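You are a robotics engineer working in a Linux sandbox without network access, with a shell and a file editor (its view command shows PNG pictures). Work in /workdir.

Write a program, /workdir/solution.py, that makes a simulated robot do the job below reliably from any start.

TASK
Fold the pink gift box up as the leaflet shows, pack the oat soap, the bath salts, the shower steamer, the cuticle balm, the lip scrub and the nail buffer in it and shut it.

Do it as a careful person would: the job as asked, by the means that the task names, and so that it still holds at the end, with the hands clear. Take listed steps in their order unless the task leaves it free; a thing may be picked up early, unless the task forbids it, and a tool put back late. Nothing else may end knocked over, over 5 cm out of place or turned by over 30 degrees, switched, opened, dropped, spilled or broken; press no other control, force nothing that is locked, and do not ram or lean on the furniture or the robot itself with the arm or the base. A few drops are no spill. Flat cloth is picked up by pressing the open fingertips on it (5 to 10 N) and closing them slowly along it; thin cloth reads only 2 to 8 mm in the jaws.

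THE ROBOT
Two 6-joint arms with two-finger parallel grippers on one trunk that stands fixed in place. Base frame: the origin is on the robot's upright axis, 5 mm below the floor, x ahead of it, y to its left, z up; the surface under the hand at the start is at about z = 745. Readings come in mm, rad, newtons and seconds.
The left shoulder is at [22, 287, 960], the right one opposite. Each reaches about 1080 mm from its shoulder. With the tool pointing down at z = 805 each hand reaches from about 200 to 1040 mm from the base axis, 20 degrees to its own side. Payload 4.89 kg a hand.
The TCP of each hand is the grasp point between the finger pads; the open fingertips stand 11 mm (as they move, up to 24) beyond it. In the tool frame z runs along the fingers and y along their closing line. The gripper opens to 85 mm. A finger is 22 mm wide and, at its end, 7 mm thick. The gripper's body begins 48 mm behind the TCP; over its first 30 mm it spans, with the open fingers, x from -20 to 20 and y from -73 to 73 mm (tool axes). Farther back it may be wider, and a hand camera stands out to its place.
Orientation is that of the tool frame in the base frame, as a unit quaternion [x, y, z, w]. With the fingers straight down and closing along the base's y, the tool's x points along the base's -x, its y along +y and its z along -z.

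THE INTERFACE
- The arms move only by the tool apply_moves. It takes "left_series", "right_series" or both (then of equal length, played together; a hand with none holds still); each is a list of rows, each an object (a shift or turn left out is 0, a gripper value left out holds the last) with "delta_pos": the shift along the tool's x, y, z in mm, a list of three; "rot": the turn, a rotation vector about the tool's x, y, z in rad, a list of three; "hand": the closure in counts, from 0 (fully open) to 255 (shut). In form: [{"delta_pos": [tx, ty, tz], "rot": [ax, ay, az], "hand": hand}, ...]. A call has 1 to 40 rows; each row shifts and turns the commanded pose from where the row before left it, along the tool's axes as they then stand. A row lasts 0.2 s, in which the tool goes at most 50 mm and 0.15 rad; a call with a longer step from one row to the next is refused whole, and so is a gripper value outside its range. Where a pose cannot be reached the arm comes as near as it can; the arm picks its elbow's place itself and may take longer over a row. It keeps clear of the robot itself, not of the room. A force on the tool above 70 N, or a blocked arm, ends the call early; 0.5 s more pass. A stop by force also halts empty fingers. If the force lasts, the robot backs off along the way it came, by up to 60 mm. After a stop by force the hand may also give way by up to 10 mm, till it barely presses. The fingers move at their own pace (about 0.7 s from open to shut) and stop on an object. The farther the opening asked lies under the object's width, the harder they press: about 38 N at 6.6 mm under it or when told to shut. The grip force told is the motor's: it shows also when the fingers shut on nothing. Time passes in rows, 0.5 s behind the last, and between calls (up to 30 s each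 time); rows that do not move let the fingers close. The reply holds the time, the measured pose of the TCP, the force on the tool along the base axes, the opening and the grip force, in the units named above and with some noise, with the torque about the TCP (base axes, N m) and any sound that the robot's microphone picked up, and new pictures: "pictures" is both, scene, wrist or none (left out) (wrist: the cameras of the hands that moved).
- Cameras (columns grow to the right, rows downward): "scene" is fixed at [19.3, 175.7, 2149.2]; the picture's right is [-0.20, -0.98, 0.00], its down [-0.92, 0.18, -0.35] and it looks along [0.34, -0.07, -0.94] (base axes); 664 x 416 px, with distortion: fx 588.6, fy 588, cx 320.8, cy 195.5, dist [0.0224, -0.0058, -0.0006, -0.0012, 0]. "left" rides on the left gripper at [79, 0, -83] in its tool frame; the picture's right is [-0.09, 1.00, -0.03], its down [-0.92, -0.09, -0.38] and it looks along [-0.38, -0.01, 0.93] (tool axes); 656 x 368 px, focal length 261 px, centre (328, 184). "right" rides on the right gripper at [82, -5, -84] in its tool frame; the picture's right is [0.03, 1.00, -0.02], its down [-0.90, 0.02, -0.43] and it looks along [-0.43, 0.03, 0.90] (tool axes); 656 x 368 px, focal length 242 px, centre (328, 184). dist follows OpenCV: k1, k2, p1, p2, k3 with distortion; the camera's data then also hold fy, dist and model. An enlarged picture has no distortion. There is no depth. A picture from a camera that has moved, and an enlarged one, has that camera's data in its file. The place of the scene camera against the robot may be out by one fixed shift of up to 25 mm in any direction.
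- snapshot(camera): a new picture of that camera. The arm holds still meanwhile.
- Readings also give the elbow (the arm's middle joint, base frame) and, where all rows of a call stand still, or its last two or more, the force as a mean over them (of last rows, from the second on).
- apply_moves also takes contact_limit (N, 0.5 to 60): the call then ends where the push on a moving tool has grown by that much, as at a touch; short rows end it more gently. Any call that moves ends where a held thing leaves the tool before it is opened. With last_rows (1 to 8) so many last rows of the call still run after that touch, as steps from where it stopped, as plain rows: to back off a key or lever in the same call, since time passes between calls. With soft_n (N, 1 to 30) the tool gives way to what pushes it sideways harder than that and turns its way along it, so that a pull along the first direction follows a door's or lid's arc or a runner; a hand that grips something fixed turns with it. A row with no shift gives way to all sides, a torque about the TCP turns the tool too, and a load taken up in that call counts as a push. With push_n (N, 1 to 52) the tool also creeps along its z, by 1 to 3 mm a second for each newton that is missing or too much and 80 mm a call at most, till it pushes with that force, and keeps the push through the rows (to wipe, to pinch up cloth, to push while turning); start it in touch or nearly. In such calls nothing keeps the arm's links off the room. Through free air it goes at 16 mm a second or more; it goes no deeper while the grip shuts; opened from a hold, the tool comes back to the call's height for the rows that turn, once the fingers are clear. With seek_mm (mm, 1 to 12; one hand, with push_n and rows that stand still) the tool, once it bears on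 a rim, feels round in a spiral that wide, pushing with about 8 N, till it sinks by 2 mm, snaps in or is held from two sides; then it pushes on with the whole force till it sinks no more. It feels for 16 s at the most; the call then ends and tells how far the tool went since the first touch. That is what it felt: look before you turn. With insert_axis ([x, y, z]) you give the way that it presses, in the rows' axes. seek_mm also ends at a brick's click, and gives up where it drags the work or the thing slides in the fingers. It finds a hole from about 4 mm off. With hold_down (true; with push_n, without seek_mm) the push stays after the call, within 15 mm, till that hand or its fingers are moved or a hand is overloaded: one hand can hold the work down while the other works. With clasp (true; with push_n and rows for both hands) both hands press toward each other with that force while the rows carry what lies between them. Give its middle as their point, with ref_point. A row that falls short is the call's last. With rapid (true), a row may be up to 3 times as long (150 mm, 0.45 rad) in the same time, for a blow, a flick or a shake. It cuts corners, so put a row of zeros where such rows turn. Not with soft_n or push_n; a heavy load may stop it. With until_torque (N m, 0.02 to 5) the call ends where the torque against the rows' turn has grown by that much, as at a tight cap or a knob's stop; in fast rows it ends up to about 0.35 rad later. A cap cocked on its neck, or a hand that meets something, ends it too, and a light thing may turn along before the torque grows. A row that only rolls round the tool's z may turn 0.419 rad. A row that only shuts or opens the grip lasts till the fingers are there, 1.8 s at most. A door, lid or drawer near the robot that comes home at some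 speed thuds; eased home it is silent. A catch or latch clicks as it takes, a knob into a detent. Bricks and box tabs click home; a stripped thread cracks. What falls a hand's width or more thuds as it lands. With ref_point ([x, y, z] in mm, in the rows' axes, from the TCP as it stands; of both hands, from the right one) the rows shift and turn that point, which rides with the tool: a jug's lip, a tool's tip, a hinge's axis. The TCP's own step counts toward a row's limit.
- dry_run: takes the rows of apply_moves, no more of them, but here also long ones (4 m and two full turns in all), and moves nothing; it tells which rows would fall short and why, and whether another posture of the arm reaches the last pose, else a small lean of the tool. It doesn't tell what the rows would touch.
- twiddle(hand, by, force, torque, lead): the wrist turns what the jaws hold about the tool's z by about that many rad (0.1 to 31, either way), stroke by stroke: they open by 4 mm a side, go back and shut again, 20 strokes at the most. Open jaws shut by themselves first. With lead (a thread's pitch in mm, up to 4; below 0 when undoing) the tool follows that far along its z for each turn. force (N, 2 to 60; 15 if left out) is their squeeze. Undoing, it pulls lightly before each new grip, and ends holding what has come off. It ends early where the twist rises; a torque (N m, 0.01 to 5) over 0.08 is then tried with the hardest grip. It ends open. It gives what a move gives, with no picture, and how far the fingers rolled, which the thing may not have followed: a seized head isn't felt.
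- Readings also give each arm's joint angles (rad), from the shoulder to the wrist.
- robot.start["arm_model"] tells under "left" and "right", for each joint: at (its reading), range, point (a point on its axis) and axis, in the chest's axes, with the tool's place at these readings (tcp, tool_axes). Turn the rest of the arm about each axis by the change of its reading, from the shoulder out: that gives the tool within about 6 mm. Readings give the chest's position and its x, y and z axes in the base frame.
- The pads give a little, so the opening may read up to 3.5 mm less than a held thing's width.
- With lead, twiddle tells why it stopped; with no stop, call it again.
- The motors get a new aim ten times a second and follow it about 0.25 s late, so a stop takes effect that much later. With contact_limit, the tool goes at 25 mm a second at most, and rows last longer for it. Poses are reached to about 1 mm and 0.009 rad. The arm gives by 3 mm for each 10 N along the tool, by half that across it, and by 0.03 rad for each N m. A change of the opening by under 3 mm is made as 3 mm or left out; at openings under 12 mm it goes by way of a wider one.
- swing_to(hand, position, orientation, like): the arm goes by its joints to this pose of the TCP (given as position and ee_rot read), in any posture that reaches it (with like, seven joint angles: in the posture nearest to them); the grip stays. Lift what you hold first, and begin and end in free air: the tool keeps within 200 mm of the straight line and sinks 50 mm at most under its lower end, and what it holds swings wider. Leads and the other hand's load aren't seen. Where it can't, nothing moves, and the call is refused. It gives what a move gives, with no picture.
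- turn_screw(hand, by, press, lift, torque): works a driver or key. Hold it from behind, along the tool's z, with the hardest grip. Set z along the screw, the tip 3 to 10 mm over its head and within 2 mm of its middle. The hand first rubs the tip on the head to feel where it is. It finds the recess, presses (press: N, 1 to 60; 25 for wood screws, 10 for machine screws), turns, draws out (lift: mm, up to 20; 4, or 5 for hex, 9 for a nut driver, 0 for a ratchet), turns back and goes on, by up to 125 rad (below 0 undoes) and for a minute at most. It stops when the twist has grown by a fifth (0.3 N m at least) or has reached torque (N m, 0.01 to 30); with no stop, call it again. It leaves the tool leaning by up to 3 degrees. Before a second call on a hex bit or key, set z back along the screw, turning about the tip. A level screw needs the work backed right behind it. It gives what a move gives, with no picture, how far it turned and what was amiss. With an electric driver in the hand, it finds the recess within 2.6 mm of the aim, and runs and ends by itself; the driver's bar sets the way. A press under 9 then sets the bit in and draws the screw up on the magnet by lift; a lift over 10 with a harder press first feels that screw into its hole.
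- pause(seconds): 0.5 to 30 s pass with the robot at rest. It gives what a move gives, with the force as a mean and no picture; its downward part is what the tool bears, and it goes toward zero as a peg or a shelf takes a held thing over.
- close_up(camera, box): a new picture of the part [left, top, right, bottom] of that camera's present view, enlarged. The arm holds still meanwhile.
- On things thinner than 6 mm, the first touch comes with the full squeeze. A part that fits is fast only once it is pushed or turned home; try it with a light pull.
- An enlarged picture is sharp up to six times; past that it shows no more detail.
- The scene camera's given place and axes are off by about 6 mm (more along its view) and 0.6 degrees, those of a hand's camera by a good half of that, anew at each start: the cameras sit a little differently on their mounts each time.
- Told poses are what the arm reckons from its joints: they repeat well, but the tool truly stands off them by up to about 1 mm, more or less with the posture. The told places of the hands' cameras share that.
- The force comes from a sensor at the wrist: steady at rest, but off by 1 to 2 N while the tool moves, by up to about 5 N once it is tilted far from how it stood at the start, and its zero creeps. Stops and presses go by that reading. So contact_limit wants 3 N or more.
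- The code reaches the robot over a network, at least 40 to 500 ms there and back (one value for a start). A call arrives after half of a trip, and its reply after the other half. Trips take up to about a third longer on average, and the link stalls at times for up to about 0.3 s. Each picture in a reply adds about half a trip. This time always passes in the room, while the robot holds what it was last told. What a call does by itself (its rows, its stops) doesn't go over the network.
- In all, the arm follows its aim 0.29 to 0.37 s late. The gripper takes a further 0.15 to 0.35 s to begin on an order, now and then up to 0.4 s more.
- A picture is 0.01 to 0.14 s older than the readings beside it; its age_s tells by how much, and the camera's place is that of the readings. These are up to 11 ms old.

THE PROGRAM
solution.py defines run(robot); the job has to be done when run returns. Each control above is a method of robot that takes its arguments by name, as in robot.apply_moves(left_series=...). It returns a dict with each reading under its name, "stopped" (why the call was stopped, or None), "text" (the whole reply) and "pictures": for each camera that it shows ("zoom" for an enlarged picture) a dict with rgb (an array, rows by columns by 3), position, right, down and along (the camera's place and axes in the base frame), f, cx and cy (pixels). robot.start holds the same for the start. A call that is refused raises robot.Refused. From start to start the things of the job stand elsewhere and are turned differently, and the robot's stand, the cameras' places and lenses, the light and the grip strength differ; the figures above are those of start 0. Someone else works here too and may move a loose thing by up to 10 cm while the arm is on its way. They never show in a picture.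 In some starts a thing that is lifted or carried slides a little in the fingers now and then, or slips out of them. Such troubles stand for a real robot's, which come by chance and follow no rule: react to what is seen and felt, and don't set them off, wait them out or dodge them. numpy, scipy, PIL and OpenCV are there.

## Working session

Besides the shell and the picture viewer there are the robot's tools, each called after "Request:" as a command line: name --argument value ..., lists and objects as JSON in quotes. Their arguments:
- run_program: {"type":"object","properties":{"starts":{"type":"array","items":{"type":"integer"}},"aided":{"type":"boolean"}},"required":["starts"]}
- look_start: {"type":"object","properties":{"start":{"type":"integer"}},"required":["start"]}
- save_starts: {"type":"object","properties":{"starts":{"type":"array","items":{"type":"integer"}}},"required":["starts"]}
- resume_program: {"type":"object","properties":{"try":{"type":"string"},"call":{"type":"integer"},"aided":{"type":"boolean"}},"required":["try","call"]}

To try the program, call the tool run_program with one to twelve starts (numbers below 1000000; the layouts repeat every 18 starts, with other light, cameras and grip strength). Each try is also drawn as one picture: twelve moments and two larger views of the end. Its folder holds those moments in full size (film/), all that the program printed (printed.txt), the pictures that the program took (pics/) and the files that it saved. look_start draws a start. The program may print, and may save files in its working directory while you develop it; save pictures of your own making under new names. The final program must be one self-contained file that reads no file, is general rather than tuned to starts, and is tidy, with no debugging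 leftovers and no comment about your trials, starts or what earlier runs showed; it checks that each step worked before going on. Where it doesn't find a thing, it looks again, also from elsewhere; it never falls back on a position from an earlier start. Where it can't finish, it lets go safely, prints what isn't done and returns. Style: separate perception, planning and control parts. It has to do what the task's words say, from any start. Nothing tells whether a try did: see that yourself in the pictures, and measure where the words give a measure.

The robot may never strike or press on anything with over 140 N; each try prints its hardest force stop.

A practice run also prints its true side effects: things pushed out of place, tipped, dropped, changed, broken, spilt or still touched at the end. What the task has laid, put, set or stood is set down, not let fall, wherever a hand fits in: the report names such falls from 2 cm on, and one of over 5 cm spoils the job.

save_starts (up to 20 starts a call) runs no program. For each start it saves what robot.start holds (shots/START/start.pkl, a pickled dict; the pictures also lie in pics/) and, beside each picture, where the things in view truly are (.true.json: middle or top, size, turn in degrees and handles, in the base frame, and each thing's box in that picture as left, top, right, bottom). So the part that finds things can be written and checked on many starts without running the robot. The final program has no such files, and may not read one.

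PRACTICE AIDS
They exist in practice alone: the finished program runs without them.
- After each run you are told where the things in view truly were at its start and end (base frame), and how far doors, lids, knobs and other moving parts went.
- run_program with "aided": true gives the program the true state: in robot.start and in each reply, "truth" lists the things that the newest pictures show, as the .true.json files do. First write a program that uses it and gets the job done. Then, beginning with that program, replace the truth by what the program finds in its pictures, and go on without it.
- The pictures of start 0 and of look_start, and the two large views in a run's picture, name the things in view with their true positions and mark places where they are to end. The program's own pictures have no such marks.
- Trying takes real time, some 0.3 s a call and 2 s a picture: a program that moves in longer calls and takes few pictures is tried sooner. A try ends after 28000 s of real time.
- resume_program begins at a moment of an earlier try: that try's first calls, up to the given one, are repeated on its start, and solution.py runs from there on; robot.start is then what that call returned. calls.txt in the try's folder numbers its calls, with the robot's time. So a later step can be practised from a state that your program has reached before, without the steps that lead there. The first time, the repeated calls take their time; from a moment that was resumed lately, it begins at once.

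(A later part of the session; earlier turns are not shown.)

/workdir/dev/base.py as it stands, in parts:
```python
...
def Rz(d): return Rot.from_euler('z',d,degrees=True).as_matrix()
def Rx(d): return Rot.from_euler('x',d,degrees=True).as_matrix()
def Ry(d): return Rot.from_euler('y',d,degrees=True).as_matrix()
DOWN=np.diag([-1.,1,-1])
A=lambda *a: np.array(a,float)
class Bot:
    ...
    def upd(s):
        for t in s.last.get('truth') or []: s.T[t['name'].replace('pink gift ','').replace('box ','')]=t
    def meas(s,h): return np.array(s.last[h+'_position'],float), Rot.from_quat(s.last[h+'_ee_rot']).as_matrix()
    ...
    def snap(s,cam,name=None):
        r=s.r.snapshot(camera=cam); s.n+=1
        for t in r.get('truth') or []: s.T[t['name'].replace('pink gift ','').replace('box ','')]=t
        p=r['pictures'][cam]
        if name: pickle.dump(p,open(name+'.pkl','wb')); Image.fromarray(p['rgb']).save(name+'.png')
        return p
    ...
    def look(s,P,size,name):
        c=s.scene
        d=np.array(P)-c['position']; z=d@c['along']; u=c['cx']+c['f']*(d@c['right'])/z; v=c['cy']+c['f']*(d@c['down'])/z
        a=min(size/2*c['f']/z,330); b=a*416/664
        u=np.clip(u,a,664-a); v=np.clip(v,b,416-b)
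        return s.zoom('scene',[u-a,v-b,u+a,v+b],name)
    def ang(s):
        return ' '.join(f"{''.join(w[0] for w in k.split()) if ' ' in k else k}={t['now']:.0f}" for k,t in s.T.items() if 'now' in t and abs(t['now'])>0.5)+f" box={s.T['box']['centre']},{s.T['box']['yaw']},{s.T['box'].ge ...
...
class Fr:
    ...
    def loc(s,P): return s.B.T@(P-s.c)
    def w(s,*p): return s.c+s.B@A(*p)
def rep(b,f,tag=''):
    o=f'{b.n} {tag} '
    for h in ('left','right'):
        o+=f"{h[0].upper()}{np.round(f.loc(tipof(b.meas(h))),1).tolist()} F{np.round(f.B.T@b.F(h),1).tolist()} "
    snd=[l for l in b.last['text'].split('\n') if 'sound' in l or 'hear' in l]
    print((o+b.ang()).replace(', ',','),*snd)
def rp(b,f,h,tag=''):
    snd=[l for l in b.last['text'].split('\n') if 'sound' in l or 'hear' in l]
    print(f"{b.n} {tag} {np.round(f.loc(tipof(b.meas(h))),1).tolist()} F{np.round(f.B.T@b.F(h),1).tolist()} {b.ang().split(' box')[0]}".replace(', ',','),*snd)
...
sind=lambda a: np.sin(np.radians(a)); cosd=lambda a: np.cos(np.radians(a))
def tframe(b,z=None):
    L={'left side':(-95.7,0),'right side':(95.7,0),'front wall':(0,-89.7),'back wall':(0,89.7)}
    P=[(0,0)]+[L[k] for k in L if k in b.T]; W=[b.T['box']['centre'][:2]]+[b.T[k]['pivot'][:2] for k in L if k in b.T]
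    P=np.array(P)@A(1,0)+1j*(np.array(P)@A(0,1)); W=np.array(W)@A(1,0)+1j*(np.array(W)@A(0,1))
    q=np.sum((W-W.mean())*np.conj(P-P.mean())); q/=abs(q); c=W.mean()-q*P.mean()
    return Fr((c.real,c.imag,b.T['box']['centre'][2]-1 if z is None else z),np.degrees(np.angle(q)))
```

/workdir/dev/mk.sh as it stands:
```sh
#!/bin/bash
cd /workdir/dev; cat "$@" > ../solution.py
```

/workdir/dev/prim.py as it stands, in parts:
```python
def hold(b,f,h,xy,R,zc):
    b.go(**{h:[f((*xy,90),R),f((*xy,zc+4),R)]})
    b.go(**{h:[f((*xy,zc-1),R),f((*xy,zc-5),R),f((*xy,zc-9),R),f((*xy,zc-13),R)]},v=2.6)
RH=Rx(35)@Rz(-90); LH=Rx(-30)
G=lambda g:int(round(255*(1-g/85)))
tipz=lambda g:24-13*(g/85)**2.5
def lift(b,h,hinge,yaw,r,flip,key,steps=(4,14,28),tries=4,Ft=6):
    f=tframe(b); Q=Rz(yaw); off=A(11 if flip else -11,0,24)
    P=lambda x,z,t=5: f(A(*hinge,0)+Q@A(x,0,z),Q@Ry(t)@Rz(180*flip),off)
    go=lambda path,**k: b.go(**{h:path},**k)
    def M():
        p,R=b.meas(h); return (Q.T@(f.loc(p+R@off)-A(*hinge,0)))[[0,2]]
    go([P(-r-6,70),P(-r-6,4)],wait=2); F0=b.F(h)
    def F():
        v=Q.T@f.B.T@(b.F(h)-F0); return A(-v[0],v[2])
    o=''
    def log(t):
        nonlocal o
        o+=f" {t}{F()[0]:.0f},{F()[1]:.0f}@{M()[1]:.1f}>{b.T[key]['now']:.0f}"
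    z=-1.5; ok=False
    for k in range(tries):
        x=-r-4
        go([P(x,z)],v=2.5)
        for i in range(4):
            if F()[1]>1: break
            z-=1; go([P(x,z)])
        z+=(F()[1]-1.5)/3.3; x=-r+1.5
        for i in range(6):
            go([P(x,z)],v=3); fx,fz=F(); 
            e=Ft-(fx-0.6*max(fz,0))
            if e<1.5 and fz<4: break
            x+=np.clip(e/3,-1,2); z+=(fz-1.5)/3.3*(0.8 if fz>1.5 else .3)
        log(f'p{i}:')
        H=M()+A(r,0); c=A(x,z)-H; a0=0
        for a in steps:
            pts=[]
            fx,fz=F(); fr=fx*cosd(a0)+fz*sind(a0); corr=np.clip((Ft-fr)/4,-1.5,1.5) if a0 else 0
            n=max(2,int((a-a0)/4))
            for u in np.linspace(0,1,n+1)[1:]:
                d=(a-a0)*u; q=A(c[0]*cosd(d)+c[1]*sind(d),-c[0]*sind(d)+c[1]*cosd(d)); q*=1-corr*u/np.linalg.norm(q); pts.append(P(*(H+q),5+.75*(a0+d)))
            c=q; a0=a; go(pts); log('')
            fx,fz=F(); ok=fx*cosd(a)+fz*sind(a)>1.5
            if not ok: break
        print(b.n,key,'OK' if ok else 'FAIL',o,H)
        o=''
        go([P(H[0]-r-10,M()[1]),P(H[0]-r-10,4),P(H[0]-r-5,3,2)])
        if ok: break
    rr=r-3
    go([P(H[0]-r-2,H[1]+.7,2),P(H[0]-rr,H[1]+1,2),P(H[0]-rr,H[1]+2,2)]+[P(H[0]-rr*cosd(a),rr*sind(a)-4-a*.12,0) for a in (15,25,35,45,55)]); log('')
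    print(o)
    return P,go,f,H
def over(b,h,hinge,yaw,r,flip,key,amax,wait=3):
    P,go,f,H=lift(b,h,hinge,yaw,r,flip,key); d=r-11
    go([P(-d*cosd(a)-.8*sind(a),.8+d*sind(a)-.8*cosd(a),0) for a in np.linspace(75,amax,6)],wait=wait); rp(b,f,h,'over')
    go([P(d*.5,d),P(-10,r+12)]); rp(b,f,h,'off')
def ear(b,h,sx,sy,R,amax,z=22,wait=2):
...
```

```bash
cd /workdir
sed -n 1,9p runs/019_start9/calls.txt; cat > dev/e3.py <<'EOF'
def run(robot):
    b=Bot(robot); b.snap('scene'); b.snap('left')
    h='left'; hinge=(-95.7,45); yaw=0; r=52.3; flip=0; key='left side'
    f=tframe(b); Q=Rz(yaw); off=A(11 if flip else -11,0,24)
    p,R=b.meas('right'); print(b.F('right'))
    P=lambda x,z,t=5: f(A(*hinge,0)+Q@A(x,0,z),Q@Ry(t)@Rz(180*flip),off)
    go=lambda path,**k: b.go(**{h:path},**k)
    def M():
        p,R=b.meas(h); return (Q.T@(f.loc(p+R@off)-A(*hinge,0)))[[0,2]]
    def tl():
        z=Q.T@f.B.T@b.meas(h)[1][:,2]; return np.degrees(-z[0]),np.degrees(z[1])
    go([P(-r-6,70),P(-r-6,4)],wait=2,pictures='both'); F0=b.F(h)
    def F():
        v=Q.T@f.B.T@(b.F(h)-F0); return A(-v[0],v[2])
    z=-1.5
    for t in (1,4,8):
      for Ft in (5,9,14):
        x=-r-3
        go([P(x,z,t)],v=2.5)
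        for i in range(4):
            if F()[1]>1: break
            z-=1; go([P(x,z,t)])
        zt=M()[1]
        z+=(F()[1]-1.5)/3.3; x=-r+2+Ft/4
        for i in range(6):
            go([P(x,z,t)],v=3); fx,fz=F(); 
            e=Ft-(fx-0.6*max(fz,0))
            if e<1.2 and fz<4: break
            x+=np.clip(e/2.5,-1,2.5); z+=(fz-1.5)/3.3*(0.8 if fz>1.5 else .3)
        o=f't{t} ({tl()[0]:.1f},{tl()[1]:.1f}) F{F().round(0)} dz{M()[1]-zt:.2f}:'
        go([P(x+.1,z+4,t),P(x+.5,z+8,t)])
        for k in range(4):
            a=b.T[key]['now']; o+=f" {a:.1f}/{M()[1]-zt-r*sind(a):.2f}({F()[0]:.0f},{F()[1]:.1f})"
            if k<3: b.last=robot.pause(seconds=1); b.upd()
        print(o)
        go([P(-r-6,7,t),P(-r-5,3,t)])
EOF
dev/mk.sh base.py prim.py e3.py
```

```text
1 3.1 s apply_moves
2 5.6 s apply_moves
3 7.2 s apply_moves
4 9.3 s apply_moves
5 10.5 s apply_moves
6 12.2 s apply_moves
7 14.2 s apply_moves
8 16.7 s apply_moves
9 18.5 s apply_moves
```

Request:
resume_program --try "019_start9" --call 8 --aided true

```text
start 9: the program ran to its end; ended at 161 s after 114 calls; force stops 0; side effects: gift box is still touched; picture: runs/020_start9/film.png
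truly, at the start (base frame, mm): pink gift box middle [640.0, 192.0, 736.0], turned 6.0 degrees; oat soap middle [556.0, -88.0, 752.0], turned 32.0 degrees; pink gift box inside top [639.0, 193.0, 737.0], turned 6.0 degrees; bath salts middle [559.0, -170.0, 754.0], turned 64.0 degrees; shower steamer middle [621.0, -116.0, 753.0], turned -39.0 degrees; cuticle balm middle [635.0, -201.0, 751.0], turned 93.0 degrees; lip scrub middle [730.0, -97.0, 753.0], turned -72.0 degrees; nail buffer middle [740.0, -189.0, 752.0], turned 29.0 degrees; gift board middle [639.0, -139.0, 738.0], turned -98.0 degrees; pink gift box left side middle [518.0, 179.0, 736.0], turned to 0.0 degrees (shut 90.0, open 0.0); pink gift box left back ear middle [507.0, 294.0, 736.0], turned to 0.0 degrees (shut 90.0, open 0.0); pink gift box back wall middle [628.0, 307.0, 736.0], turned to -0.0 degrees (shut 90.0, open 0.0); pink gift box left front ear middle [530.0, 64.0, 736.0], turned to -0.0 degrees (shut 90.0, open 0.0); pink gift box front wall middle [651.0, 77.0, 736.0], turned to -0.0 degrees (shut 90.0, open 0.0); pink gift box left lid wing middle [503.0, 411.0, 736.0], turned to 0.0 degrees (shut 90.0, open 0.0); pink gift box wall top middle [654.0, 48.0, 736.0], turned to -0.0 degrees (shut 90.0, open 0.0)
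truly, at the end (base frame, mm): pink gift box middle [650.0, 215.0, 736.0], turned 0.0 degrees; oat soap middle [556.0, -88.0, 752.0], turned 32.0 degrees; pink gift box inside top [650.0, 216.0, 737.0], turned 0.0 degrees; bath salts middle [559.0, -170.0, 754.0], turned 64.0 degrees; shower steamer middle [621.0, -116.0, 753.0], turned -39.0 degrees; cuticle balm middle [635.0, -201.0, 751.0], turned 93.0 degrees; lip scrub middle [730.0, -97.0, 753.0], turned -72.0 degrees; nail buffer middle [740.0, -189.0, 752.0], turned 29.0 degrees; pink gift box front wall middle [650.0, 99.0, 736.0], turned to 0.0 degrees (shut 90.0, open 0.0); pink gift box left side middle [528.0, 214.0, 737.0], turned to 0.9 degrees (shut 90.0, open 0.0); pink gift box wall top middle [651.0, 71.0, 736.0], turned to -0.0 degrees (shut 90.0, open 0.0); pink gift box left back ear middle [528.0, 329.0, 737.0], turned to 0.0 degrees (shut 90.0, open 0.0); pink gift box inner wall middle [651.0, 43.0, 736.0], turned to -0.0 degrees (shut 90.0, open 0.0); pink gift box left front ear middle [529.0, 98.0, 737.0], turned to 0.0 degrees (shut 90.0, open 0.0); pink gift box right front ear middle [772.0, 99.0, 736.0], turned to 0.0 degrees (shut 90.0, open 0.0); pink gift box right side middle [772.0, 216.0, 736.0], turned to 0.0 degrees (shut 90.0, open 0.0)
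truly, parts that move: pink gift box left side turns from 90 (shut) to 0 (open) degrees: 0 at the start, 0 to 9 on the way, 0.9 at the end; pink gift box left back ear turns from 90 (shut) to 0 (open) degrees: 0 at the start, 0 to 0.1 on the way, 0 at the end; pink gift box back wall turns from 90 (shut) to 0 (open) degrees: -0 at the start, -0 to -0 on the way, -0 at the end; pink gift box left front ear turns from 90 (shut) to 0 (open) degrees: -0 at the start, -0 to 0.1 on the way, 0 at the end; pink gift box front wall turns from 90 (shut) to 0 (open) degrees: -0 at the start, -0 to -0 on the way, 0 at the end; pink gift box left lid wing turns from 90 (shut) to 0 (open) degrees: 0 at the start, 0 to 0 on the way, 0 at the end; pink gift box wall top turns from 90 (shut) to 0 (open) degrees: -0 at the start, -0 to -0 on the way, -0 at the end; pink gift box inner wall turns from 90 (shut) to 0 (open) degrees: -0 at the start, -0 to -0 on the way, -0 at the end
[-6.4 -1.  24.9]
t1 (1.1,0.1) F[6. 1.] dz-0.08: 9.0/0.03(5,-0.6) 8.6/-0.01(5,-0.5) 8.6/-0.01(5,-0.5) 8.6/-0.01(4,-0.5)
t1 (1.3,0.1) F[9. 2.] dz-0.08: 8.3/-0.03(8,-0.1) 8.3/-0.13(8,-0.1) 8.3/-0.13(7,-0.3) 8.3/-0.13(7,-0.3)
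t1 (1.7,0.3) F[15.  4.] dz0.01: 8.5/-0.09(10,-0.2) 8.5/-0.09(9,0.0) 8.5/-0.09(9,-0.1) 8.5/0.01(9,-0.1)
t4 (4.0,-0.0) F[8. 4.] dz-0.08: 7.5/-0.02(6,-1.7) 7.6/-0.11(6,-1.6) 7.6/-0.11(6,-1.6) 7.6/-0.09(5,-1.6)
t4 (4.1,-0.0) F[10.  2.] dz-0.07: 8.2/0.05(8,-0.6) 8.5/0.08(8,-0.5) 8.5/0.08(8,-0.7) 8.5/0.08(8,-0.8)
t4 (4.6,0.2) F[12.  1.] dz0.14: 7.6/-0.06(12,-0.1) 8.9/-0.04(11,-0.2) 8.9/-0.04(11,0.0) 8.9/-0.04(10,0.0)
t8 (7.9,-0.1) F[ 0. -0.] dz0.18: 0.9/6.96(-0,-0.6) 0.9/6.86(0,-0.6) 0.9/6.86(0,-0.7) 0.9/6.86(0,-0.6)
t8 (8.5,-0.1) F[11.  2.] dz0.03: 8.0/-0.55(9,-1.2) 8.0/-0.55(8,-1.0) 8.0/-0.55(8,-1.2) 8.0/-0.55(8,-1.3)
t8 (8.7,0.1) F[12.  3.] dz-0.00: 0.9/6.88(1,-0.7) 0.9/7.28(0,-0.7) 0.9/7.28(1,-0.6) 0.9/7.28(0,-0.6)
```

```bash
cd /workdir && cat > dev/e3.py <<'EOF'
def test(b,h,hinge,yaw,r,flip,key,t,Ft):
    f=tframe(b); Q=Rz(yaw); off=A(11 if flip else -11,0,24)
    P=lambda x,z: f(A(*hinge,0)+Q@A(x,0,z),Q@Ry(t)@Rz(180*flip),off)
    go=lambda path,**k: b.go(**{h:path},**k)
    def M():
        p,R=b.meas(h); return (Q.T@(f.loc(p+R@off)-A(*hinge,0)))[[0,2]]
    def tl():
        z=Q.T@f.B.T@b.meas(h)[1][:,2]; return np.degrees(-z[0]),np.degrees(z[1])
    go([P(-r-6,70),P(-r-6,4)],wait=2); F0=b.F(h); b.snap('scene')
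    def F():
        v=Q.T@f.B.T@(b.F(h)-F0); return A(-v[0],v[2])
    z=-1.5
    for k in range(2):
        x=-r-3
        go([P(x,z)],v=2.5)
        for i in range(4):
            if F()[1]>1: break
            z-=1; go([P(x,z)])
        zt=M()[1]
        z+=(F()[1]-1.5)/3.3; x=-r+1+Ft/4
        for i in range(6):
            go([P(x,z)],v=3); fx,fz=F(); 
            e=Ft-(fx-0.6*max(fz,0))
            if e<1.2 and fz<4: break
            x+=np.clip(e/2.5,-1,2.5); z+=(fz-1.5)/3.3*(0.8 if fz>1.5 else .3)
        o=f'{key} t{t} ({tl()[0]:.1f},{tl()[1]:.1f}) F{F().round(0)} dz{M()[1]-zt:.2f}:'
        H=M()+A(r,0); c=A(x,z)-H; a0=0
        for a in (7,12,16,20,24,28,34):
            fx,fz=F(); fr=fx*cosd(a0)+fz*sind(a0); corr=np.clip((Ft-fr)/4,-1.5,1.5) if a0 else 0
            d=a-a0; q=A(c[0]*cosd(d)+c[1]*sind(d),-c[0]*sind(d)+c[1]*cosd(d)); q*=1-corr/np.linalg.norm(q); c=q; a0=a
            go([P(*(H+q))]); n=b.T[key]['now']; s=M()[1]-zt-r*sind(n); o+=f" {n:.0f}/{s:.1f}({F()[0]:.0f},{F()[1]:.0f})"
            if s>3: break
        print(o)
        go([P(-r-8,M()[1]),P(-r-8,3)])
        if n>2: break
    go([P(-r-8,70)])
def run(robot):
    b=Bot(robot); b.snap('scene'); b.snap('left')
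    test(b,'left',(-95.7,45),0,52.3,0,'left side',0,6)
    test(b,'left',(95.7,45),180,52.3,1,'right side',0,6)
    test(b,'left',(-92.3,230),0,44.7,0,'left lid wing',1.5,5)
    test(b,'left',(92.3,230),180,44.7,1,'right lid wing',-1.5,5)
    print(b.ang())
EOF
dev/mk.sh base.py prim.py e3.py
```

```text
(no output)
```

Request:
resume_program --try "019_start9" --call 8 --aided true

```text
start 9: the program ran to its end; ended at 80 s after 53 calls; force stops 0; side effects: gift box is still touched; picture: runs/021_start9/film.png
truly, at the start (base frame, mm): pink gift box middle [640.0, 192.0, 736.0], turned 6.0 degrees; oat soap middle [556.0, -88.0, 752.0], turned 32.0 degrees; pink gift box inside top [639.0, 193.0, 737.0], turned 6.0 degrees; bath salts middle [559.0, -170.0, 754.0], turned 64.0 degrees; shower steamer middle [621.0, -116.0, 753.0], turned -39.0 degrees; cuticle balm middle [635.0, -201.0, 751.0], turned 93.0 degrees; lip scrub middle [730.0, -97.0, 753.0], turned -72.0 degrees; nail buffer middle [740.0, -189.0, 752.0], turned 29.0 degrees; gift board middle [639.0, -139.0, 738.0], turned -98.0 degrees; pink gift box left side middle [518.0, 179.0, 736.0], turned to 0.0 degrees (shut 90.0, open 0.0); pink gift box left back ear middle [507.0, 294.0, 736.0], turned to 0.0 degrees (shut 90.0, open 0.0); pink gift box back wall middle [628.0, 307.0, 736.0], turned to -0.0 degrees (shut 90.0, open 0.0); pink gift box left front ear middle [530.0, 64.0, 736.0], turned to -0.0 degrees (shut 90.0, open 0.0); pink gift box front wall middle [651.0, 77.0, 736.0], turned to -0.0 degrees (shut 90.0, open 0.0); pink gift box left lid wing middle [503.0, 411.0, 736.0], turned to 0.0 degrees (shut 90.0, open 0.0); pink gift box wall top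 middle [654.0, 48.0, 736.0], turned to -0.0 degrees (shut 90.0, open 0.0)
truly, at the end (base frame, mm): pink gift box middle [640.0, 216.0, 736.0], turned 5.0 degrees; oat soap middle [556.0, -88.0, 752.0], turned 32.0 degrees; pink gift box inside top [640.0, 217.0, 737.0], turned 5.0 degrees; bath salts middle [559.0, -170.0, 754.0], turned 64.0 degrees; shower steamer middle [621.0, -116.0, 753.0], turned -39.0 degrees; cuticle balm middle [635.0, -201.0, 751.0], turned 93.0 degrees; lip scrub middle [730.0, -97.0, 753.0], turned -72.0 degrees; nail buffer middle [740.0, -189.0, 752.0], turned 29.0 degrees; pink gift box front wall middle [650.0, 101.0, 736.0], turned to 0.0 degrees (shut 90.0, open 0.0); pink gift box wall top middle [653.0, 72.0, 736.0], turned to -0.0 degrees (shut 90.0, open 0.0); pink gift box right lid wing middle [731.0, 457.0, 737.0], turned to 1.3 degrees (shut 90.0, open 0.0); pink gift box inner wall middle [655.0, 45.0, 736.0], turned to 0.0 degrees (shut 90.0, open 0.0); pink gift box right front ear middle [771.0, 111.0, 741.0], turned to 0.0 degrees (shut 90.0, open 0.0); pink gift box left front ear middle [529.0, 89.0, 738.0], turned to 0.0 degrees (shut 90.0, open 0.0); pink gift box right side middle [761.0, 227.0, 741.0], turned to 9.7 degrees (shut 90.0, open 0.0); pink gift box left side middle [518.0, 205.0, 737.0], turned to 2.4 degrees (shut 90.0, open 0.0)
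truly, parts that move: pink gift box left side turns from 90 (shut) to 0 (open) degrees: 0 at the start, 0 to 17.1 on the way, 2.4 at the end; pink gift box left back ear turns from 90 (shut) to 0 (open) degrees: 0 at the start, 0 to 0 on the way, 0 at the end; pink gift box back wall turns from 90 (shut) to 0 (open) degrees: -0 at the start, -0 to -0 on the way, -0 at the end; pink gift box left front ear turns from 90 (shut) to 0 (open) degrees: -0 at the start, -0 to 0.1 on the way, 0 at the end; pink gift box front wall turns from 90 (shut) to 0 (open) degrees: -0 at the start, -0 to -0 on the way, 0 at the end; pink gift box left lid wing turns from 90 (shut) to 0 (open) degrees: 0 at the start, 0 to 2.2 on the way, 1.3 at the end; pink gift box wall top turns from 90 (shut) to 0 (open) degrees: -0 at the start, -0 to -0 on the way, -0 at the end; pink gift box inner wall turns from 90 (shut) to 0 (open) degrees: 0 at the start, 0 to 0 on the way, 0 at the end
left side t0 (0.1,0.0) F[8. 3.] dz-0.15: 5/-0.3(5,-0) 10/-0.4(5,-1) 14/-0.5(7,-1) 17/-0.1(6,-1) 2/17.5(1,-0)
right side t0 (0.7,0.3) F[7. 0.] dz0.16: 5/-0.0(8,-2) 10/0.0(5,-2) 13/-0.0(6,-3) 17/-0.1(7,-2) 20/-0.1(8,-2) 25/-0.2(7,-1) 31/-0.0(6,-0)
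left lid wing t1.5 (1.5,0.2) F[7. 3.] dz0.04: 2/3.0(4,0) 2/5.7(3,1)
right lid wing t-1.5 (-0.9,0.2) F[5. 1.] dz-0.02: 1/2.6(4,-2) 2/6.1(3,-2)
right lid wing t-1.5 (-1.0,0.2) F[4. 1.] dz0.08: 1/2.3(4,-2) 2/5.2(4,-2)
ls=2 rs=10 llw=1 rlw=1 box=[640.0, 216.0, 736.0],5.0,0
```

```bash
cd /workdir
python3 - <<'EOF'
s=open('dev/prim.py').read()
s=s.replace("steps=(4,14,28),tries=4,Ft=6","steps=(7,32),tries=7,Ft=6").replace("P=lambda x,z,t=5:","P=lambda x,z,t=.5:").replace("pts.append(P(*(H+q),5+.75*(a0+d)))","pts.append(P(*(H+q)))")
s=s.replace("ok=fx*cosd(a)+fz*sind(a)>1.5","ok=fx*cosd(a)+fz*sind(a)>2.2").replace("3,2)])","3)])").replace("H[1]+.7,2)","H[1]+.7)").replace("H[1]+1,2)","H[1]+1)").replace("H[1]+2,2)","H[1]+2)")
s+='''
def front(b):
    P,go,f,H=lift(b,'right',(0,-144),90,52.3,1,'inner wall',steps=(7,22,40))
    go([P(-28,24,-25),P(-25,20,-50)])
    go([P(0,19,-50),P(22,19,-50)],v=12); rp(b,f,'right','in')
    go([P(54.3-38*cosd(a)-.8,38*sind(a),-50) for a in (45,60,75,90)],wait=5); rp(b,f,'right','up')
def roll(b):
    f=tframe(b); h='right'
    K=lambda y,z,t,g: f((0,-89.7+y,z),Rx(t),(0,-g/2,tipz(g)),G(g))
    b.go(right=[K(-16,36,52,0)],w=.15); rp(b,f,h,'k0')
    for k in ((-14,33,55,40),(-1,33,50,42),(-1,33,30,38),(-1,30,12,32),(-1,25,0,24),(-1,20,0,12),(-1,20,0,4)):
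        b.go(right=[K(*k)],v=6,w=.08,wait=1); rp(b,f,h,f"g{b.last['right_finger_gap']}")
        if k[2] in (50,12): b.look(f.w(0,-50,30),350,f'r{k[2]}')
    b.go(right=[K(-6,20,0,20)],wait=3); rp(b,f,h,'open')
    b.go(right=[K(-6,120,0,20)]); rp(b,f,h,'up')
    b.look(f.w(0,-50,30),350,'rolled')
'''
open('dev/prim.py','w').write(s)
EOF
cat > dev/e2.py <<'EOF'
def run(robot):
    b=Bot(robot); b.scene=robot.start['pictures']['scene']
    f=tframe(b)
    b.go(right=f((0,-50,120),RH),left=f((0,120,260),Rz(0)),gr=255,gl=255,pictures='both')
    hold(b,f,'right',(0,-50),RH,8)
    over(b,'left',(-95.7,45),0,52.3,0,'left side',150,wait=15)
    over(b,'left',(95.7,45),180,52.3,1,'right side',150,wait=30)
    b.go(right=f((0,-70,90),RH))
    hold(b,f,'left',(0,60),LH,4)
    R=Rx(10)@Rz(-90)
    ear(b,'right',-1,-1,R,160,wait=5); ear(b,'right',1,-1,R,160,wait=5)
    front(b)
    b.look(f.w(0,-50,30),350,'c')
    roll(b)
EOF
dev/mk.sh base.py prim.py e2.py
```

```text
(no output)
```

Request:
run_program --starts '[9]' --aided true

```text
start 9: the program ran to its end; ended at 206 s after 132 calls; force stops 1, the hardest at 70 N; side effects: gift box is still touched; picture: runs/022_start9/film.png
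truly, at the start (base frame, mm): pink gift box middle [640.0, 192.0, 736.0], turned 6.0 degrees; oat soap middle [556.0, -88.0, 752.0], turned 32.0 degrees; pink gift box inside top [639.0, 193.0, 737.0], turned 6.0 degrees; bath salts middle [559.0, -170.0, 754.0], turned 64.0 degrees; shower steamer middle [621.0, -116.0, 753.0], turned -39.0 degrees; cuticle balm middle [635.0, -201.0, 751.0], turned 93.0 degrees; lip scrub middle [730.0, -97.0, 753.0], turned -72.0 degrees; nail buffer middle [740.0, -189.0, 752.0], turned 29.0 degrees; gift board middle [639.0, -139.0, 738.0], turned -98.0 degrees; pink gift box left side middle [518.0, 179.0, 736.0], turned to 0.0 degrees (shut 90.0, open 0.0); pink gift box left back ear middle [507.0, 294.0, 736.0], turned to 0.0 degrees (shut 90.0, open 0.0); pink gift box back wall middle [628.0, 307.0, 736.0], turned to -0.0 degrees (shut 90.0, open 0.0); pink gift box left front ear middle [530.0, 64.0, 736.0], turned to -0.0 degrees (shut 90.0, open 0.0); pink gift box front wall middle [651.0, 77.0, 736.0], turned to -0.0 degrees (shut 90.0, open 0.0); pink gift box left lid wing middle [503.0, 411.0, 736.0], turned to 0.0 degrees (shut 90.0, open 0.0); pink gift box wall top middle [654.0, 48.0, 736.0], turned to -0.0 degrees (shut 90.0, open 0.0)
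truly, at the end (base frame, mm): pink gift box middle [645.0, 207.0, 736.0], turned 7.0 degrees; oat soap middle [556.0, -88.0, 752.0], turned 32.0 degrees; pink gift box inside top [645.0, 208.0, 737.0], turned 7.0 degrees; bath salts middle [559.0, -170.0, 754.0], turned 64.0 degrees; shower steamer middle [621.0, -116.0, 753.0], turned -39.0 degrees; cuticle balm middle [635.0, -201.0, 751.0], turned 93.0 degrees; lip scrub middle [730.0, -97.0, 753.0], turned -72.0 degrees; nail buffer middle [740.0, -189.0, 752.0], turned 29.0 degrees; pink gift box back wall middle [631.0, 322.0, 736.0], turned to 0.0 degrees (shut 90.0, open 0.0); pink gift box left back ear middle [531.0, 309.0, 762.0], turned to -0.0 degrees (shut 90.0, open 0.0); pink gift box left side middle [545.0, 195.0, 762.0], turned to 79.2 degrees (shut 90.0, open 0.0); pink gift box right back ear middle [734.0, 334.0, 761.0], turned to -3.2 degrees (shut 90.0, open 0.0); pink gift box right side middle [746.0, 219.0, 762.0], turned to 77.2 degrees (shut 90.0, open 0.0); pink gift box right front ear middle [729.0, 125.0, 768.0], turned to 81.3 degrees (shut 90.0, open 0.0); pink gift box left front ear middle [581.0, 96.0, 766.0], turned to 56.8 degrees (shut 90.0, open 0.0); pink gift box front wall middle [659.0, 92.0, 736.0], turned to 0.0 degrees (shut 90.0, open 0.0)
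truly, parts that move: pink gift box left side turns from 90 (shut) to 0 (open) degrees: 0 at the start, 0 to 143.6 on the way, 79.2 at the end; pink gift box left back ear turns from 90 (shut) to 0 (open) degrees: 0 at the start, -12 to 0 on the way, -0 at the end; pink gift box back wall turns from 90 (shut) to 0 (open) degrees: -0 at the start, -0 to -0 on the way, 0 at the end; pink gift box left front ear turns from 90 (shut) to 0 (open) degrees: -0 at the start, -12 to 60.3 on the way, 56.8 at the end; pink gift box front wall turns from 90 (shut) to 0 (open) degrees: -0 at the start, -0 to 7.8 on the way, 0 at the end; pink gift box left lid wing turns from 90 (shut) to 0 (open) degrees: 0 at the start, 0 to 0 on the way, 0 at the end; pink gift box wall top turns from 90 (shut) to 0 (open) degrees: -0 at the start, -0.1 to 8.7 on the way, -0.1 at the end; pink gift box inner wall turns from 90 (shut) to 0 (open) degrees: -0 at the start, -0 to 8.3 on the way, 0.1 at the end
eft side FAIL  p1:6,2@-0.0>-0 4,0@5.4>6 -1,1@26.4>-0 [ 0.6 -0. ]
16 left side FAIL  p2:6,2@0.1>0 3,-0@5.7>6 -0,1@26.1>-0 [1.2 0.1]
25 left side FAIL  p3:6,2@0.0>0 5,-0@5.1>6 0,-0@26.1>0 [2. 0.]
35 left side OK  p4:8,3@0.0>0 7,-0@5.7>6 7,2@26.0>30 [3.3 0. ]
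 9,9@33.1>52
38 over [-71.9,45.1,24.6] F[-3.1,0.4,4.9] ls=144 lbe=-12 lfe=-12
39 off [-117.8,44.8,65.0] F[0.0,-0.5,0.0] ls=81
46 right side FAIL  p1:6,-0@0.2>0 5,-0@6.3>7 -1,0@26.4>4 [0.8 0.2]
52 right side FAIL  p1:5,1@-0.0>4 4,-0@6.3>11 3,-1@26.2>35 [ 1. -0.]
58 right side FAIL  p1:5,0@0.1>12 2,0@5.5>18 2,-2@25.9>37 [2.  0.1]
66 right side FAIL  p3:8,2@1.5>16 5,0@6.2>21 2,-2@25.5>38 [2.9 1.5]
73 right side FAIL  p2:6,1@0.3>16 3,-0@5.8>22 2,-2@26.0>38 [3.  0.3]
82 right side FAIL  p3:8,2@1.2>18 3,-0@5.4>23 2,-1@25.8>38 [3.6 1.2]
89 right side FAIL  p2:7,2@0.8>18 4,1@4.9>22 2,-2@25.8>38 [3.9 0.8]
 4,3@32.8>60
92 over [71.7,45.0,25.5] F[4.1,0.7,3.8] ls=80 rfe=-16 rs=145 rbe=-16
93 off [115.9,45.4,66.4] F[0.3,0.2,0.5] ls=80 rfe=-3 rs=85 rbe=-3
STOP 98 stopped in row 6 (left hand): the force on the tool passed its limit at 70 N (the readings are from after the stop); the commanded pose is now the measured one
98 ear [-66.9,-114.2,24.6] F[1.2,1.6,-0.4] ls=84 lfe=60 fw=1 wt=1 rfe=-3 rs=85 rbe=-3
99 off [-82.1,-127.4,72.0] F[0.8,0.4,0.3] ls=79 lfe=57 fw=1 wt=1 rfe=-3 rs=84 rbe=-3
101 ear [69.5,-56.1,22.1] F[0.3,0.5,1.7] ls=79 lfe=57 wt=1 rfe=152 rs=78 rbe=-3
102 off [81.6,-127.4,72.1] F[0.6,1.2,0.7] ls=79 lfe=57 wt=1 rfe=82 rs=77 rbe=-3
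113 inner wall OK  p5:5,1@0.2>0 4,-0@5.8>1 4,-1@17.5>4 4,0@29.7>8 [2.8 0.2]
 -0,-1@30.4>0
117 in [-0.2,-130.0,11.1] F[1.5,1.2,0.5] ls=79 lfe=57 rfe=81 rs=77 rbe=-3
118 up [0.0,-99.2,29.4] F[1.0,0.9,0.7] ls=79 lfe=57 rfe=81 rs=77 rbe=-3
120 k0 [-0.3,-107.2,35.6] F[0.9,0.8,0.6] ls=79 lfe=57 rfe=81 rs=77 rbe=-3
121 g40.0 [-0.5,-91.4,48.1] F[1.0,1.3,0.6] ls=79 lfe=57 rfe=81 rs=77 rbe=-3
122 g42.9 [-0.5,-76.5,47.3] F[0.8,0.9,0.8] ls=79 lfe=57 rfe=81 rs=77 rbe=-3
124 g38.1 [-0.2,-74.4,40.5] F[0.4,1.2,0.9] ls=79 lfe=57 rfe=81 rs=77 rbe=-3
125 g31.9 [-0.1,-75.7,32.0] F[0.2,0.5,1.1] ls=79 lfe=57 rfe=81 rs=77 rbe=-3
127 g24.0 [0.1,-79.7,23.7] F[-0.2,0.5,0.5] ls=79 lfe=57 rfe=81 rs=77 rbe=-3
128 g12.1 [-0.1,-85.4,19.8] F[0.3,0.8,1.0] ls=79 lfe=57 rfe=81 rs=77 rbe=-3
129 g4.0 [-0.1,-89.7,19.7] F[-0.4,0.6,1.3] ls=79 lfe=57 rfe=81 rs=77 rbe=-3
130 open [-0.1,-86.8,19.8] F[0.2,-0.0,0.5] ls=79 lfe=57 rfe=81 rs=77 rbe=-3
131 up [-0.2,-86.4,119.6] F[0.3,0.3,0.9] ls=79 lfe=57 rfe=81 rs=77 rbe=-3
```

```bash
cd /workdir && sed -n 93,100p runs/022_start9/calls.txt; ls runs/022_start9/film; cat > dev/e3.py <<'EOF'
def run(robot):
    b=Bot(robot); b.scene=b.snap('scene'); b.snap('left'); b.snap('right')
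    h='right'; sx=sy=-1; R=Rx(10)@Rz(-90)
    f=tframe(b); H=A(sx*99,sy*87,22); Rt=R@DOWN
    def P(a,d=40):
        e=A(-sx*sind(a),sy*cosd(a),0); n=A(sx*cosd(a),sy*sind(a),0); t=np.abs(Rt.T@n)
        return f(H+d*e+n*(.8+max(11*t[0]+7*t[1],7*t[0]+14*t[1])),R)
    rep(b,f)
    for a in np.linspace(0,160,8):
        b.go(right=P(a)); rep(b,f); print(b.last['left_joint angles'],b.last['left_wrist_torque'])
        if 60<a<100: b.look(f.w(0,0,100),700,f'e{a:.0f}')
EOF
dev/mk.sh base.py prim.py e3.py
```

```text
93 142.1 s apply_moves
94 144.4 s apply_moves
95 146.4 s apply_moves
96 148.9 s apply_moves
97 150.9 s apply_moves
98 152.8 s apply_moves
99 154.8 s apply_moves
100 157.0 s apply_moves
00_0s.png
01_18s.png
02_35s.png
03_46s.png
04_65s.png
05_83s.png
06_99s.png
07_116s.png
08_141s.png
09_157s.png
10_185s.png
11_206s.png
```

Request:
resume_program --try "022_start9" --call 97 --aided true

```text
start 9: the program ran to its end; ended at 161 s after 13 calls; force stops 0; side effects: gift box is still touched; gift box left front ear is still touched; picture: runs/023_start9/film.png
truly, at the start (base frame, mm): pink gift box middle [640.0, 192.0, 736.0], turned 6.0 degrees; oat soap middle [556.0, -88.0, 752.0], turned 32.0 degrees; pink gift box inside top [639.0, 193.0, 737.0], turned 6.0 degrees; bath salts middle [559.0, -170.0, 754.0], turned 64.0 degrees; shower steamer middle [621.0, -116.0, 753.0], turned -39.0 degrees; cuticle balm middle [635.0, -201.0, 751.0], turned 93.0 degrees; lip scrub middle [730.0, -97.0, 753.0], turned -72.0 degrees; nail buffer middle [740.0, -189.0, 752.0], turned 29.0 degrees; gift board middle [639.0, -139.0, 738.0], turned -98.0 degrees; pink gift box left side middle [518.0, 179.0, 736.0], turned to 0.0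 degrees (shut 90.0, open 0.0); pink gift box left back ear middle [507.0, 294.0, 736.0], turned to 0.0 degrees (shut 90.0, open 0.0); pink gift box back wall middle [628.0, 307.0, 736.0], turned to -0.0 degrees (shut 90.0, open 0.0); pink gift box left front ear middle [530.0, 64.0, 736.0], turned to -0.0 degrees (shut 90.0, open 0.0); pink gift box front wall middle [651.0, 77.0, 736.0], turned to -0.0 degrees (shut 90.0, open 0.0); pink gift box left lid wing middle [503.0, 411.0, 736.0], turned to 0.0 degrees (shut 90.0, open 0.0); pink gift box wall top middle [654.0, 48.0, 736.0], turned to -0.0 degrees (shut 90.0, open 0.0)
truly, at the end (base frame, mm): pink gift box middle [643.0, 191.0, 736.0], turned 5.0 degrees; oat soap middle [556.0, -88.0, 752.0], turned 32.0 degrees; pink gift box inside top [643.0, 193.0, 737.0], turned 5.0 degrees; bath salts middle [559.0, -170.0, 754.0], turned 64.0 degrees; shower steamer middle [621.0, -116.0, 753.0], turned -39.0 degrees; cuticle balm middle [635.0, -201.0, 751.0], turned 93.0 degrees; lip scrub middle [730.0, -97.0, 753.0], turned -72.0 degrees; nail buffer middle [740.0, -189.0, 752.0], turned 29.0 degrees; pink gift box left front ear middle [559.0, 122.0, 765.0], turned to 151.1 degrees (shut 90.0, open 0.0); pink gift box back wall middle [633.0, 307.0, 736.0], turned to 0.0 degrees (shut 90.0, open 0.0); pink gift box left side middle [540.0, 183.0, 761.0], turned to 73.8 degrees (shut 90.0, open 0.0); pink gift box front wall middle [653.0, 76.0, 736.0], turned to 0.0 degrees (shut 90.0, open 0.0); pink gift box left back ear middle [530.0, 297.0, 761.0], turned to -0.0 degrees (shut 90.0, open 0.0); pink gift box right back ear middle [733.0, 315.0, 762.0], turned to -3.2 degrees (shut 90.0, open 0.0);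 pink gift box wall top middle [655.0, 48.0, 736.0], turned to -0.0 degrees (shut 90.0, open 0.0); pink gift box right side middle [741.0, 200.0, 762.0], turned to 84.6 degrees (shut 90.0, open 0.0)
truly, parts that move: pink gift box left side turns from 90 (shut) to 0 (open) degrees: 0 at the start, 0 to 143.6 on the way, 73.8 at the end; pink gift box left back ear turns from 90 (shut) to 0 (open) degrees: 0 at the start, -12 to 0 on the way, -0 at the end; pink gift box back wall turns from 90 (shut) to 0 (open) degrees: -0 at the start, -0 to -0 on the way, 0 at the end; pink gift box left front ear turns from 90 (shut) to 0 (open) degrees: -0 at the start, -12 to 152 on the way, 151.1 at the end; pink gift box front wall turns from 90 (shut) to 0 (open) degrees: -0 at the start, -0 to -0 on the way, 0 at the end; pink gift box left lid wing turns from 90 (shut) to 0 (open) degrees: 0 at the start, 0 to 0 on the way, 0 at the end; pink gift box wall top turns from 90 (shut) to 0 (open) degrees: -0 at the start, -0 to -0 on the way, -0 at the end; pink gift box inner wall turns from 90 (shut) to 0 (open) degrees: -0 at the start, -0 to -0 on the way, -0 at the end
3  L[-3.4,61.1,2.6] F[-6.4,0.5,25.1] R[-129.7,-117.7,22.9] F[-0.4,0.6,0.4] rbe=-3 ls=80 rs=85 box=[642.0,191.0,736.0],5.0,0
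4  L[-3.2,61.0,2.6] F[-5.9,0.8,25.1] R[-113.9,-127.0,22.0] F[-0.1,0.9,0.4] lfe=6 rbe=-3 ls=81 rs=85 box=[642.0,191.0,736.0],5.0,0
[-0.182, 0.613, 0.0, 1.993, 2.564, 1.042, -0.091] [-0.25, 0.14, -0.02]
5  L[-3.1,61.0,2.6] F[-5.3,0.9,24.7] R[-98.5,-130.4,21.8] F[-0.4,0.5,0.8] lfe=16 rbe=-3 ls=89 rs=85 box=[642.0,191.0,736.0],5.0,0
[-0.18, 0.613, 0.0, 1.993, 2.564, 1.042, -0.091] [-0.28, 0.13, 0.0]
6  L[-3.0,61.0,2.6] F[-5.2,0.7,25.0] R[-81.2,-126.8,21.8] F[-0.3,0.2,0.3] lfe=38 rbe=-3 ls=92 rs=85 box=[643.0,191.0,736.0],5.0,0
[-0.18, 0.613, 0.0, 1.993, 2.564, 1.042, -0.091] [-0.29, 0.11, 0.0]
7  L[-2.9,61.0,2.6] F[-4.9,0.5,24.9] R[-66.7,-114.0,21.7] F[0.6,-0.1,0.9] lfe=66 rbe=-3 ls=91 rs=85 box=[643.0,191.0,736.0],5.0,0
[-0.18, 0.613, 0.0, 1.993, 2.564, 1.042, -0.091] [-0.24, 0.14, -0.01]
9  L[-2.8,61.0,2.6] F[-4.3,0.4,24.5] R[-58.3,-98.9,21.5] F[0.1,0.1,0.9] lfe=90 rbe=-3 ls=89 rs=85 box=[643.0,191.0,736.0],5.0,0
[-0.18, 0.613, 0.0, 1.993, 2.564, 1.042, -0.091] [-0.26, 0.13, -0.03]
11  L[-2.8,60.9,2.4] F[-3.9,0.2,24.2] R[-56.9,-83.1,21.4] F[-0.3,-0.9,1.8] lfe=114 rbe=-3 ls=86 rs=85 box=[643.0,191.0,736.0],5.0,0
[-0.18, 0.613, 0.0, 1.993, 2.564, 1.042, -0.091] [-0.28, 0.11, -0.02]
12  L[-2.6,61.0,2.4] F[-3.9,0.0,24.5] R[-60.1,-68.6,21.6] F[-0.4,0.8,0.5] lfe=133 rbe=-3 ls=81 rs=85 box=[643.0,191.0,736.0],5.0,0
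[-0.18, 0.613, 0.0, 1.993, 2.564, 1.042, -0.091] [-0.23, 0.09, -0.01]
13  L[-2.6,61.0,2.4] F[-3.6,0.8,24.4] R[-70.0,-55.0,21.5] F[0.3,1.1,1.3] lfe=152 rbe=-3 ls=75 rs=85 box=[643.0,191.0,736.0],5.0,0
[-0.18, 0.613, 0.0, 1.993, 2.564, 1.042, -0.091] [-0.25, 0.11, -0.01]
```

```bash
mkdir -p /workdir/off && cd /workdir/off && cat > rep.py <<'EOF'
import mujoco, numpy as np, sys
from scipy.spatial.transform import Rotation as Rot
def build(tilt,yaw,roll,mesh,th=.00075):
    q=Rot.from_euler('yxz',[tilt,roll,yaw],degrees=True); Q=q.as_quat()
    V=np.array([[x,y,0] for x in(-.022,0) for y in(-.008,.008)]); W=q.apply(V); z0=-W[:,2].min(); x0=-W[:,0].max()
    verts=' '.join(f'{x} {y} {z}' for x in(-.0523,-.001) for y in(-.132,.042) for z in(-th,th))
    g='type="mesh" mesh="m"' if mesh else f'type="box" size=".02565 .087 {th}" pos="-.02665 -.045 0"'
    return mujoco.MjModel.from_xml_string(f'''<mujoco><option timestep=".002" cone="elliptic" impratio="10" integrator="implicitfast" noslip_iterations="3"/>
<asset><mesh name="m" vertex="{verts}"/></asset>
<worldbody><geom type="box" size=".5 .5 .02" pos="0 0 -.02" euler="0 0 7" solref=".004 1"/>
<body pos="0 0 {th}"><joint axis="0 1 0" stiffness=".4" damping=".003" armature="1e-5"/><geom {g} mass=".008" solref=".004 1" solimp=".95 .99 .001"/></body>
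<body pos="{-.0523+x0-.0003} 0 {z0+.0001}"><joint type="slide" axis="1 0 0" damping="150"/><joint type="slide" axis="0 0 1" damping="150"/><inertial pos="0 0 0" mass="2" diaginertia="1 1 1"/>
<body quat="{Q[3]} {Q[0]} {Q[1]} {Q[2]}">
<geom type="box" size=".011 .004 .009375" pos="-.011 .004 .009375" friction=".6" priority="1" solref=".004 1" solimp=".95 .99 .001" mass="0"/>
<geom type="box" size=".011 .004 .009375" pos="-.011 -.004 .009375" friction=".6" priority="1" solref=".004 1" solimp=".95 .99 .001" mass="0"/>
</body></body></worldbody></mujoco>''')
def trial(tilt,yaw,roll,mesh,Ft,rng):
    m=build(tilt+rng.normal()*.2,yaw+rng.normal()*.3,roll+rng.normal()*.15,mesh); m.opt.gravity[:]=0; d=mujoco.MjData(m); rest=0; best=0
    zo=rng.uniform(-.0005,0)
    for i in range(1500):
        t=i*.002; z=zo+max(0,t-.8)*.012
        d.qfrc_applied[1]=Ft*min(1,t/.5)+150*np.tan(d.qpos[0])*d.qvel[2]; d.qfrc_applied[2]=3300*(z-d.qpos[2])
        rest=max(rest,.55*(d.qpos[0]-.17)+.25*max(0,d.qpos[0]-.17)); m.qpos_spring[0]=rest
        mujoco.mj_step(m,d); best=max(best,d.qpos[0])
        if d.qpos[2]-.0523*np.sin(d.qpos[0])>.003: break
    return np.degrees(best)
rng=np.random.default_rng(0)
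for mesh in(0,1):
  for tilt,yaw,roll in((0,0,0),(2,0,0),(5,0,0),(8,0,0),(1,3,0),(1,10,0),(1,0,3)):
    print(mesh,tilt,yaw,roll,[[int(trial(tilt,yaw,roll,mesh,F,rng)) for k in range(6)] for F in(4,7,12)])
EOF
time python3 rep.py
```

```text
0 0 0 0 [[29, 29, 29, 29, 29, 29], [30, 29, 29, 29, 29, 30], [30, 30, 30, 31, 31, 31]]
0 2 0 0 [[29, 29, 29, 29, 29, 29], [29, 29, 30, 29, 29, 29], [30, 31, 30, 31, 31, 30]]
0 5 0 0 [[29, 29, 29, 29, 29, 29], [30, 30, 29, 29, 29, 30], [31, 31, 31, 30, 31, 31]]
0 8 0 0 [[29, 29, 29, 29, 29, 29], [29, 30, 30, 30, 29, 29], [30, 31, 31, 31, 31, 31]]
0 1 3 0 [[29, 29, 29, 29, 29, 29], [30, 30, 29, 29, 30, 29], [31, 31, 31, 31, 31, 30]]
0 1 10 0 [[29, 29, 29, 29, 29, 29], [30, 29, 30, 30, 30, 30], [31, 30, 31, 31, 31, 31]]
0 1 0 3 [[29, 29, 29, 29, 29, 29], [30, 30, 29, 29, 30, 30], [31, 31, 31, 30, 31, 31]]
1 0 0 0 [[29, 29, 29, 29, 29, 29], [29, 29, 30, 29, 29, 30], [30, 30, 30, 31, 31, 30]]
1 2 0 0 [[29, 29, 29, 29, 29, 29], [29, 30, 30, 30, 29, 29], [30, 31, 31, 30, 30, 30]]
1 5 0 0 [[29, 29, 29, 29, 29, 29], [29, 30, 29, 29, 29, 30], [31, 31, 30, 31, 31, 31]]
1 8 0 0 [[29, 29, 29, 29, 29, 29], [30, 29, 29, 30, 29, 30], [31, 31, 31, 31, 31, 31]]
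1 1 3 0 [[29, 29, 29, 29, 29, 29], [30, 30, 29, 30, 29, 29], [31, 31, 31, 30, 31, 31]]
1 1 10 0 [[29, 29, 29, 29, 29, 29], [29, 29, 29, 29, 29, 30], [31, 31, 31, 31, 30, 31]]
1 1 0 3 [[29, 29, 29, 29, 29, 29], [30, 30, 30, 29, 29, 30], [31, 30, 30, 30, 31, 31]]
real	0m4.904s
user	0m4.970s
sys	0m0.075s
```

```bash
cd /workdir && tail -3 runs/023_start9/calls.txt
python3 - <<'EOF'
s=open('dev/prim.py').read()
s=s.replace("steps=(7,32),tries=7,Ft=6","steps=(4,14,28),tries=7,Ft=9.5").replace("n=max(2,int((a-a0)/4))","n=max(2,int((a-a0)/2.5))").replace("x=-r+1.5\n","x=H[0]-r+3.5\n").replace("z=-1.5; ok=False","z=-1.5; ok=False; H=A(0,0)").replace("np.clip(e/3,-1,2)","np.clip(e/2.5,-1,3)").replace("ok=fx*cosd(a)+fz*sind(a)>2.2","ok=np.hypot(fx,fz)>2.2").replace("steps=(7,22,40)","steps=(4,16,30,42)")
s=s.replace("f((*xy,zc-13),R)","f((*xy,zc-17),R)")
open('dev/prim.py','w').write(s)
EOF
cat > dev/e3.py <<'EOF'
def run(robot):
    b=Bot(robot); b.scene=b.snap('scene'); b.snap('left'); b.snap('right')
    R=Rx(10)@Rz(-90); f=tframe(b)
    b.go(right=f((-130,-118,80),R))
    ear(b,'right',-1,-1,R,160,wait=5); ear(b,'right',1,-1,R,160,wait=5)
    front(b)
    b.look(f.w(0,-50,30),350,'c')
    roll(b)
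EOF
dev/mk.sh base.py prim.py e3.py
```

```text
108 159.0 s apply_moves
109 160.1 s apply_moves
110 161.2 s apply_moves
```

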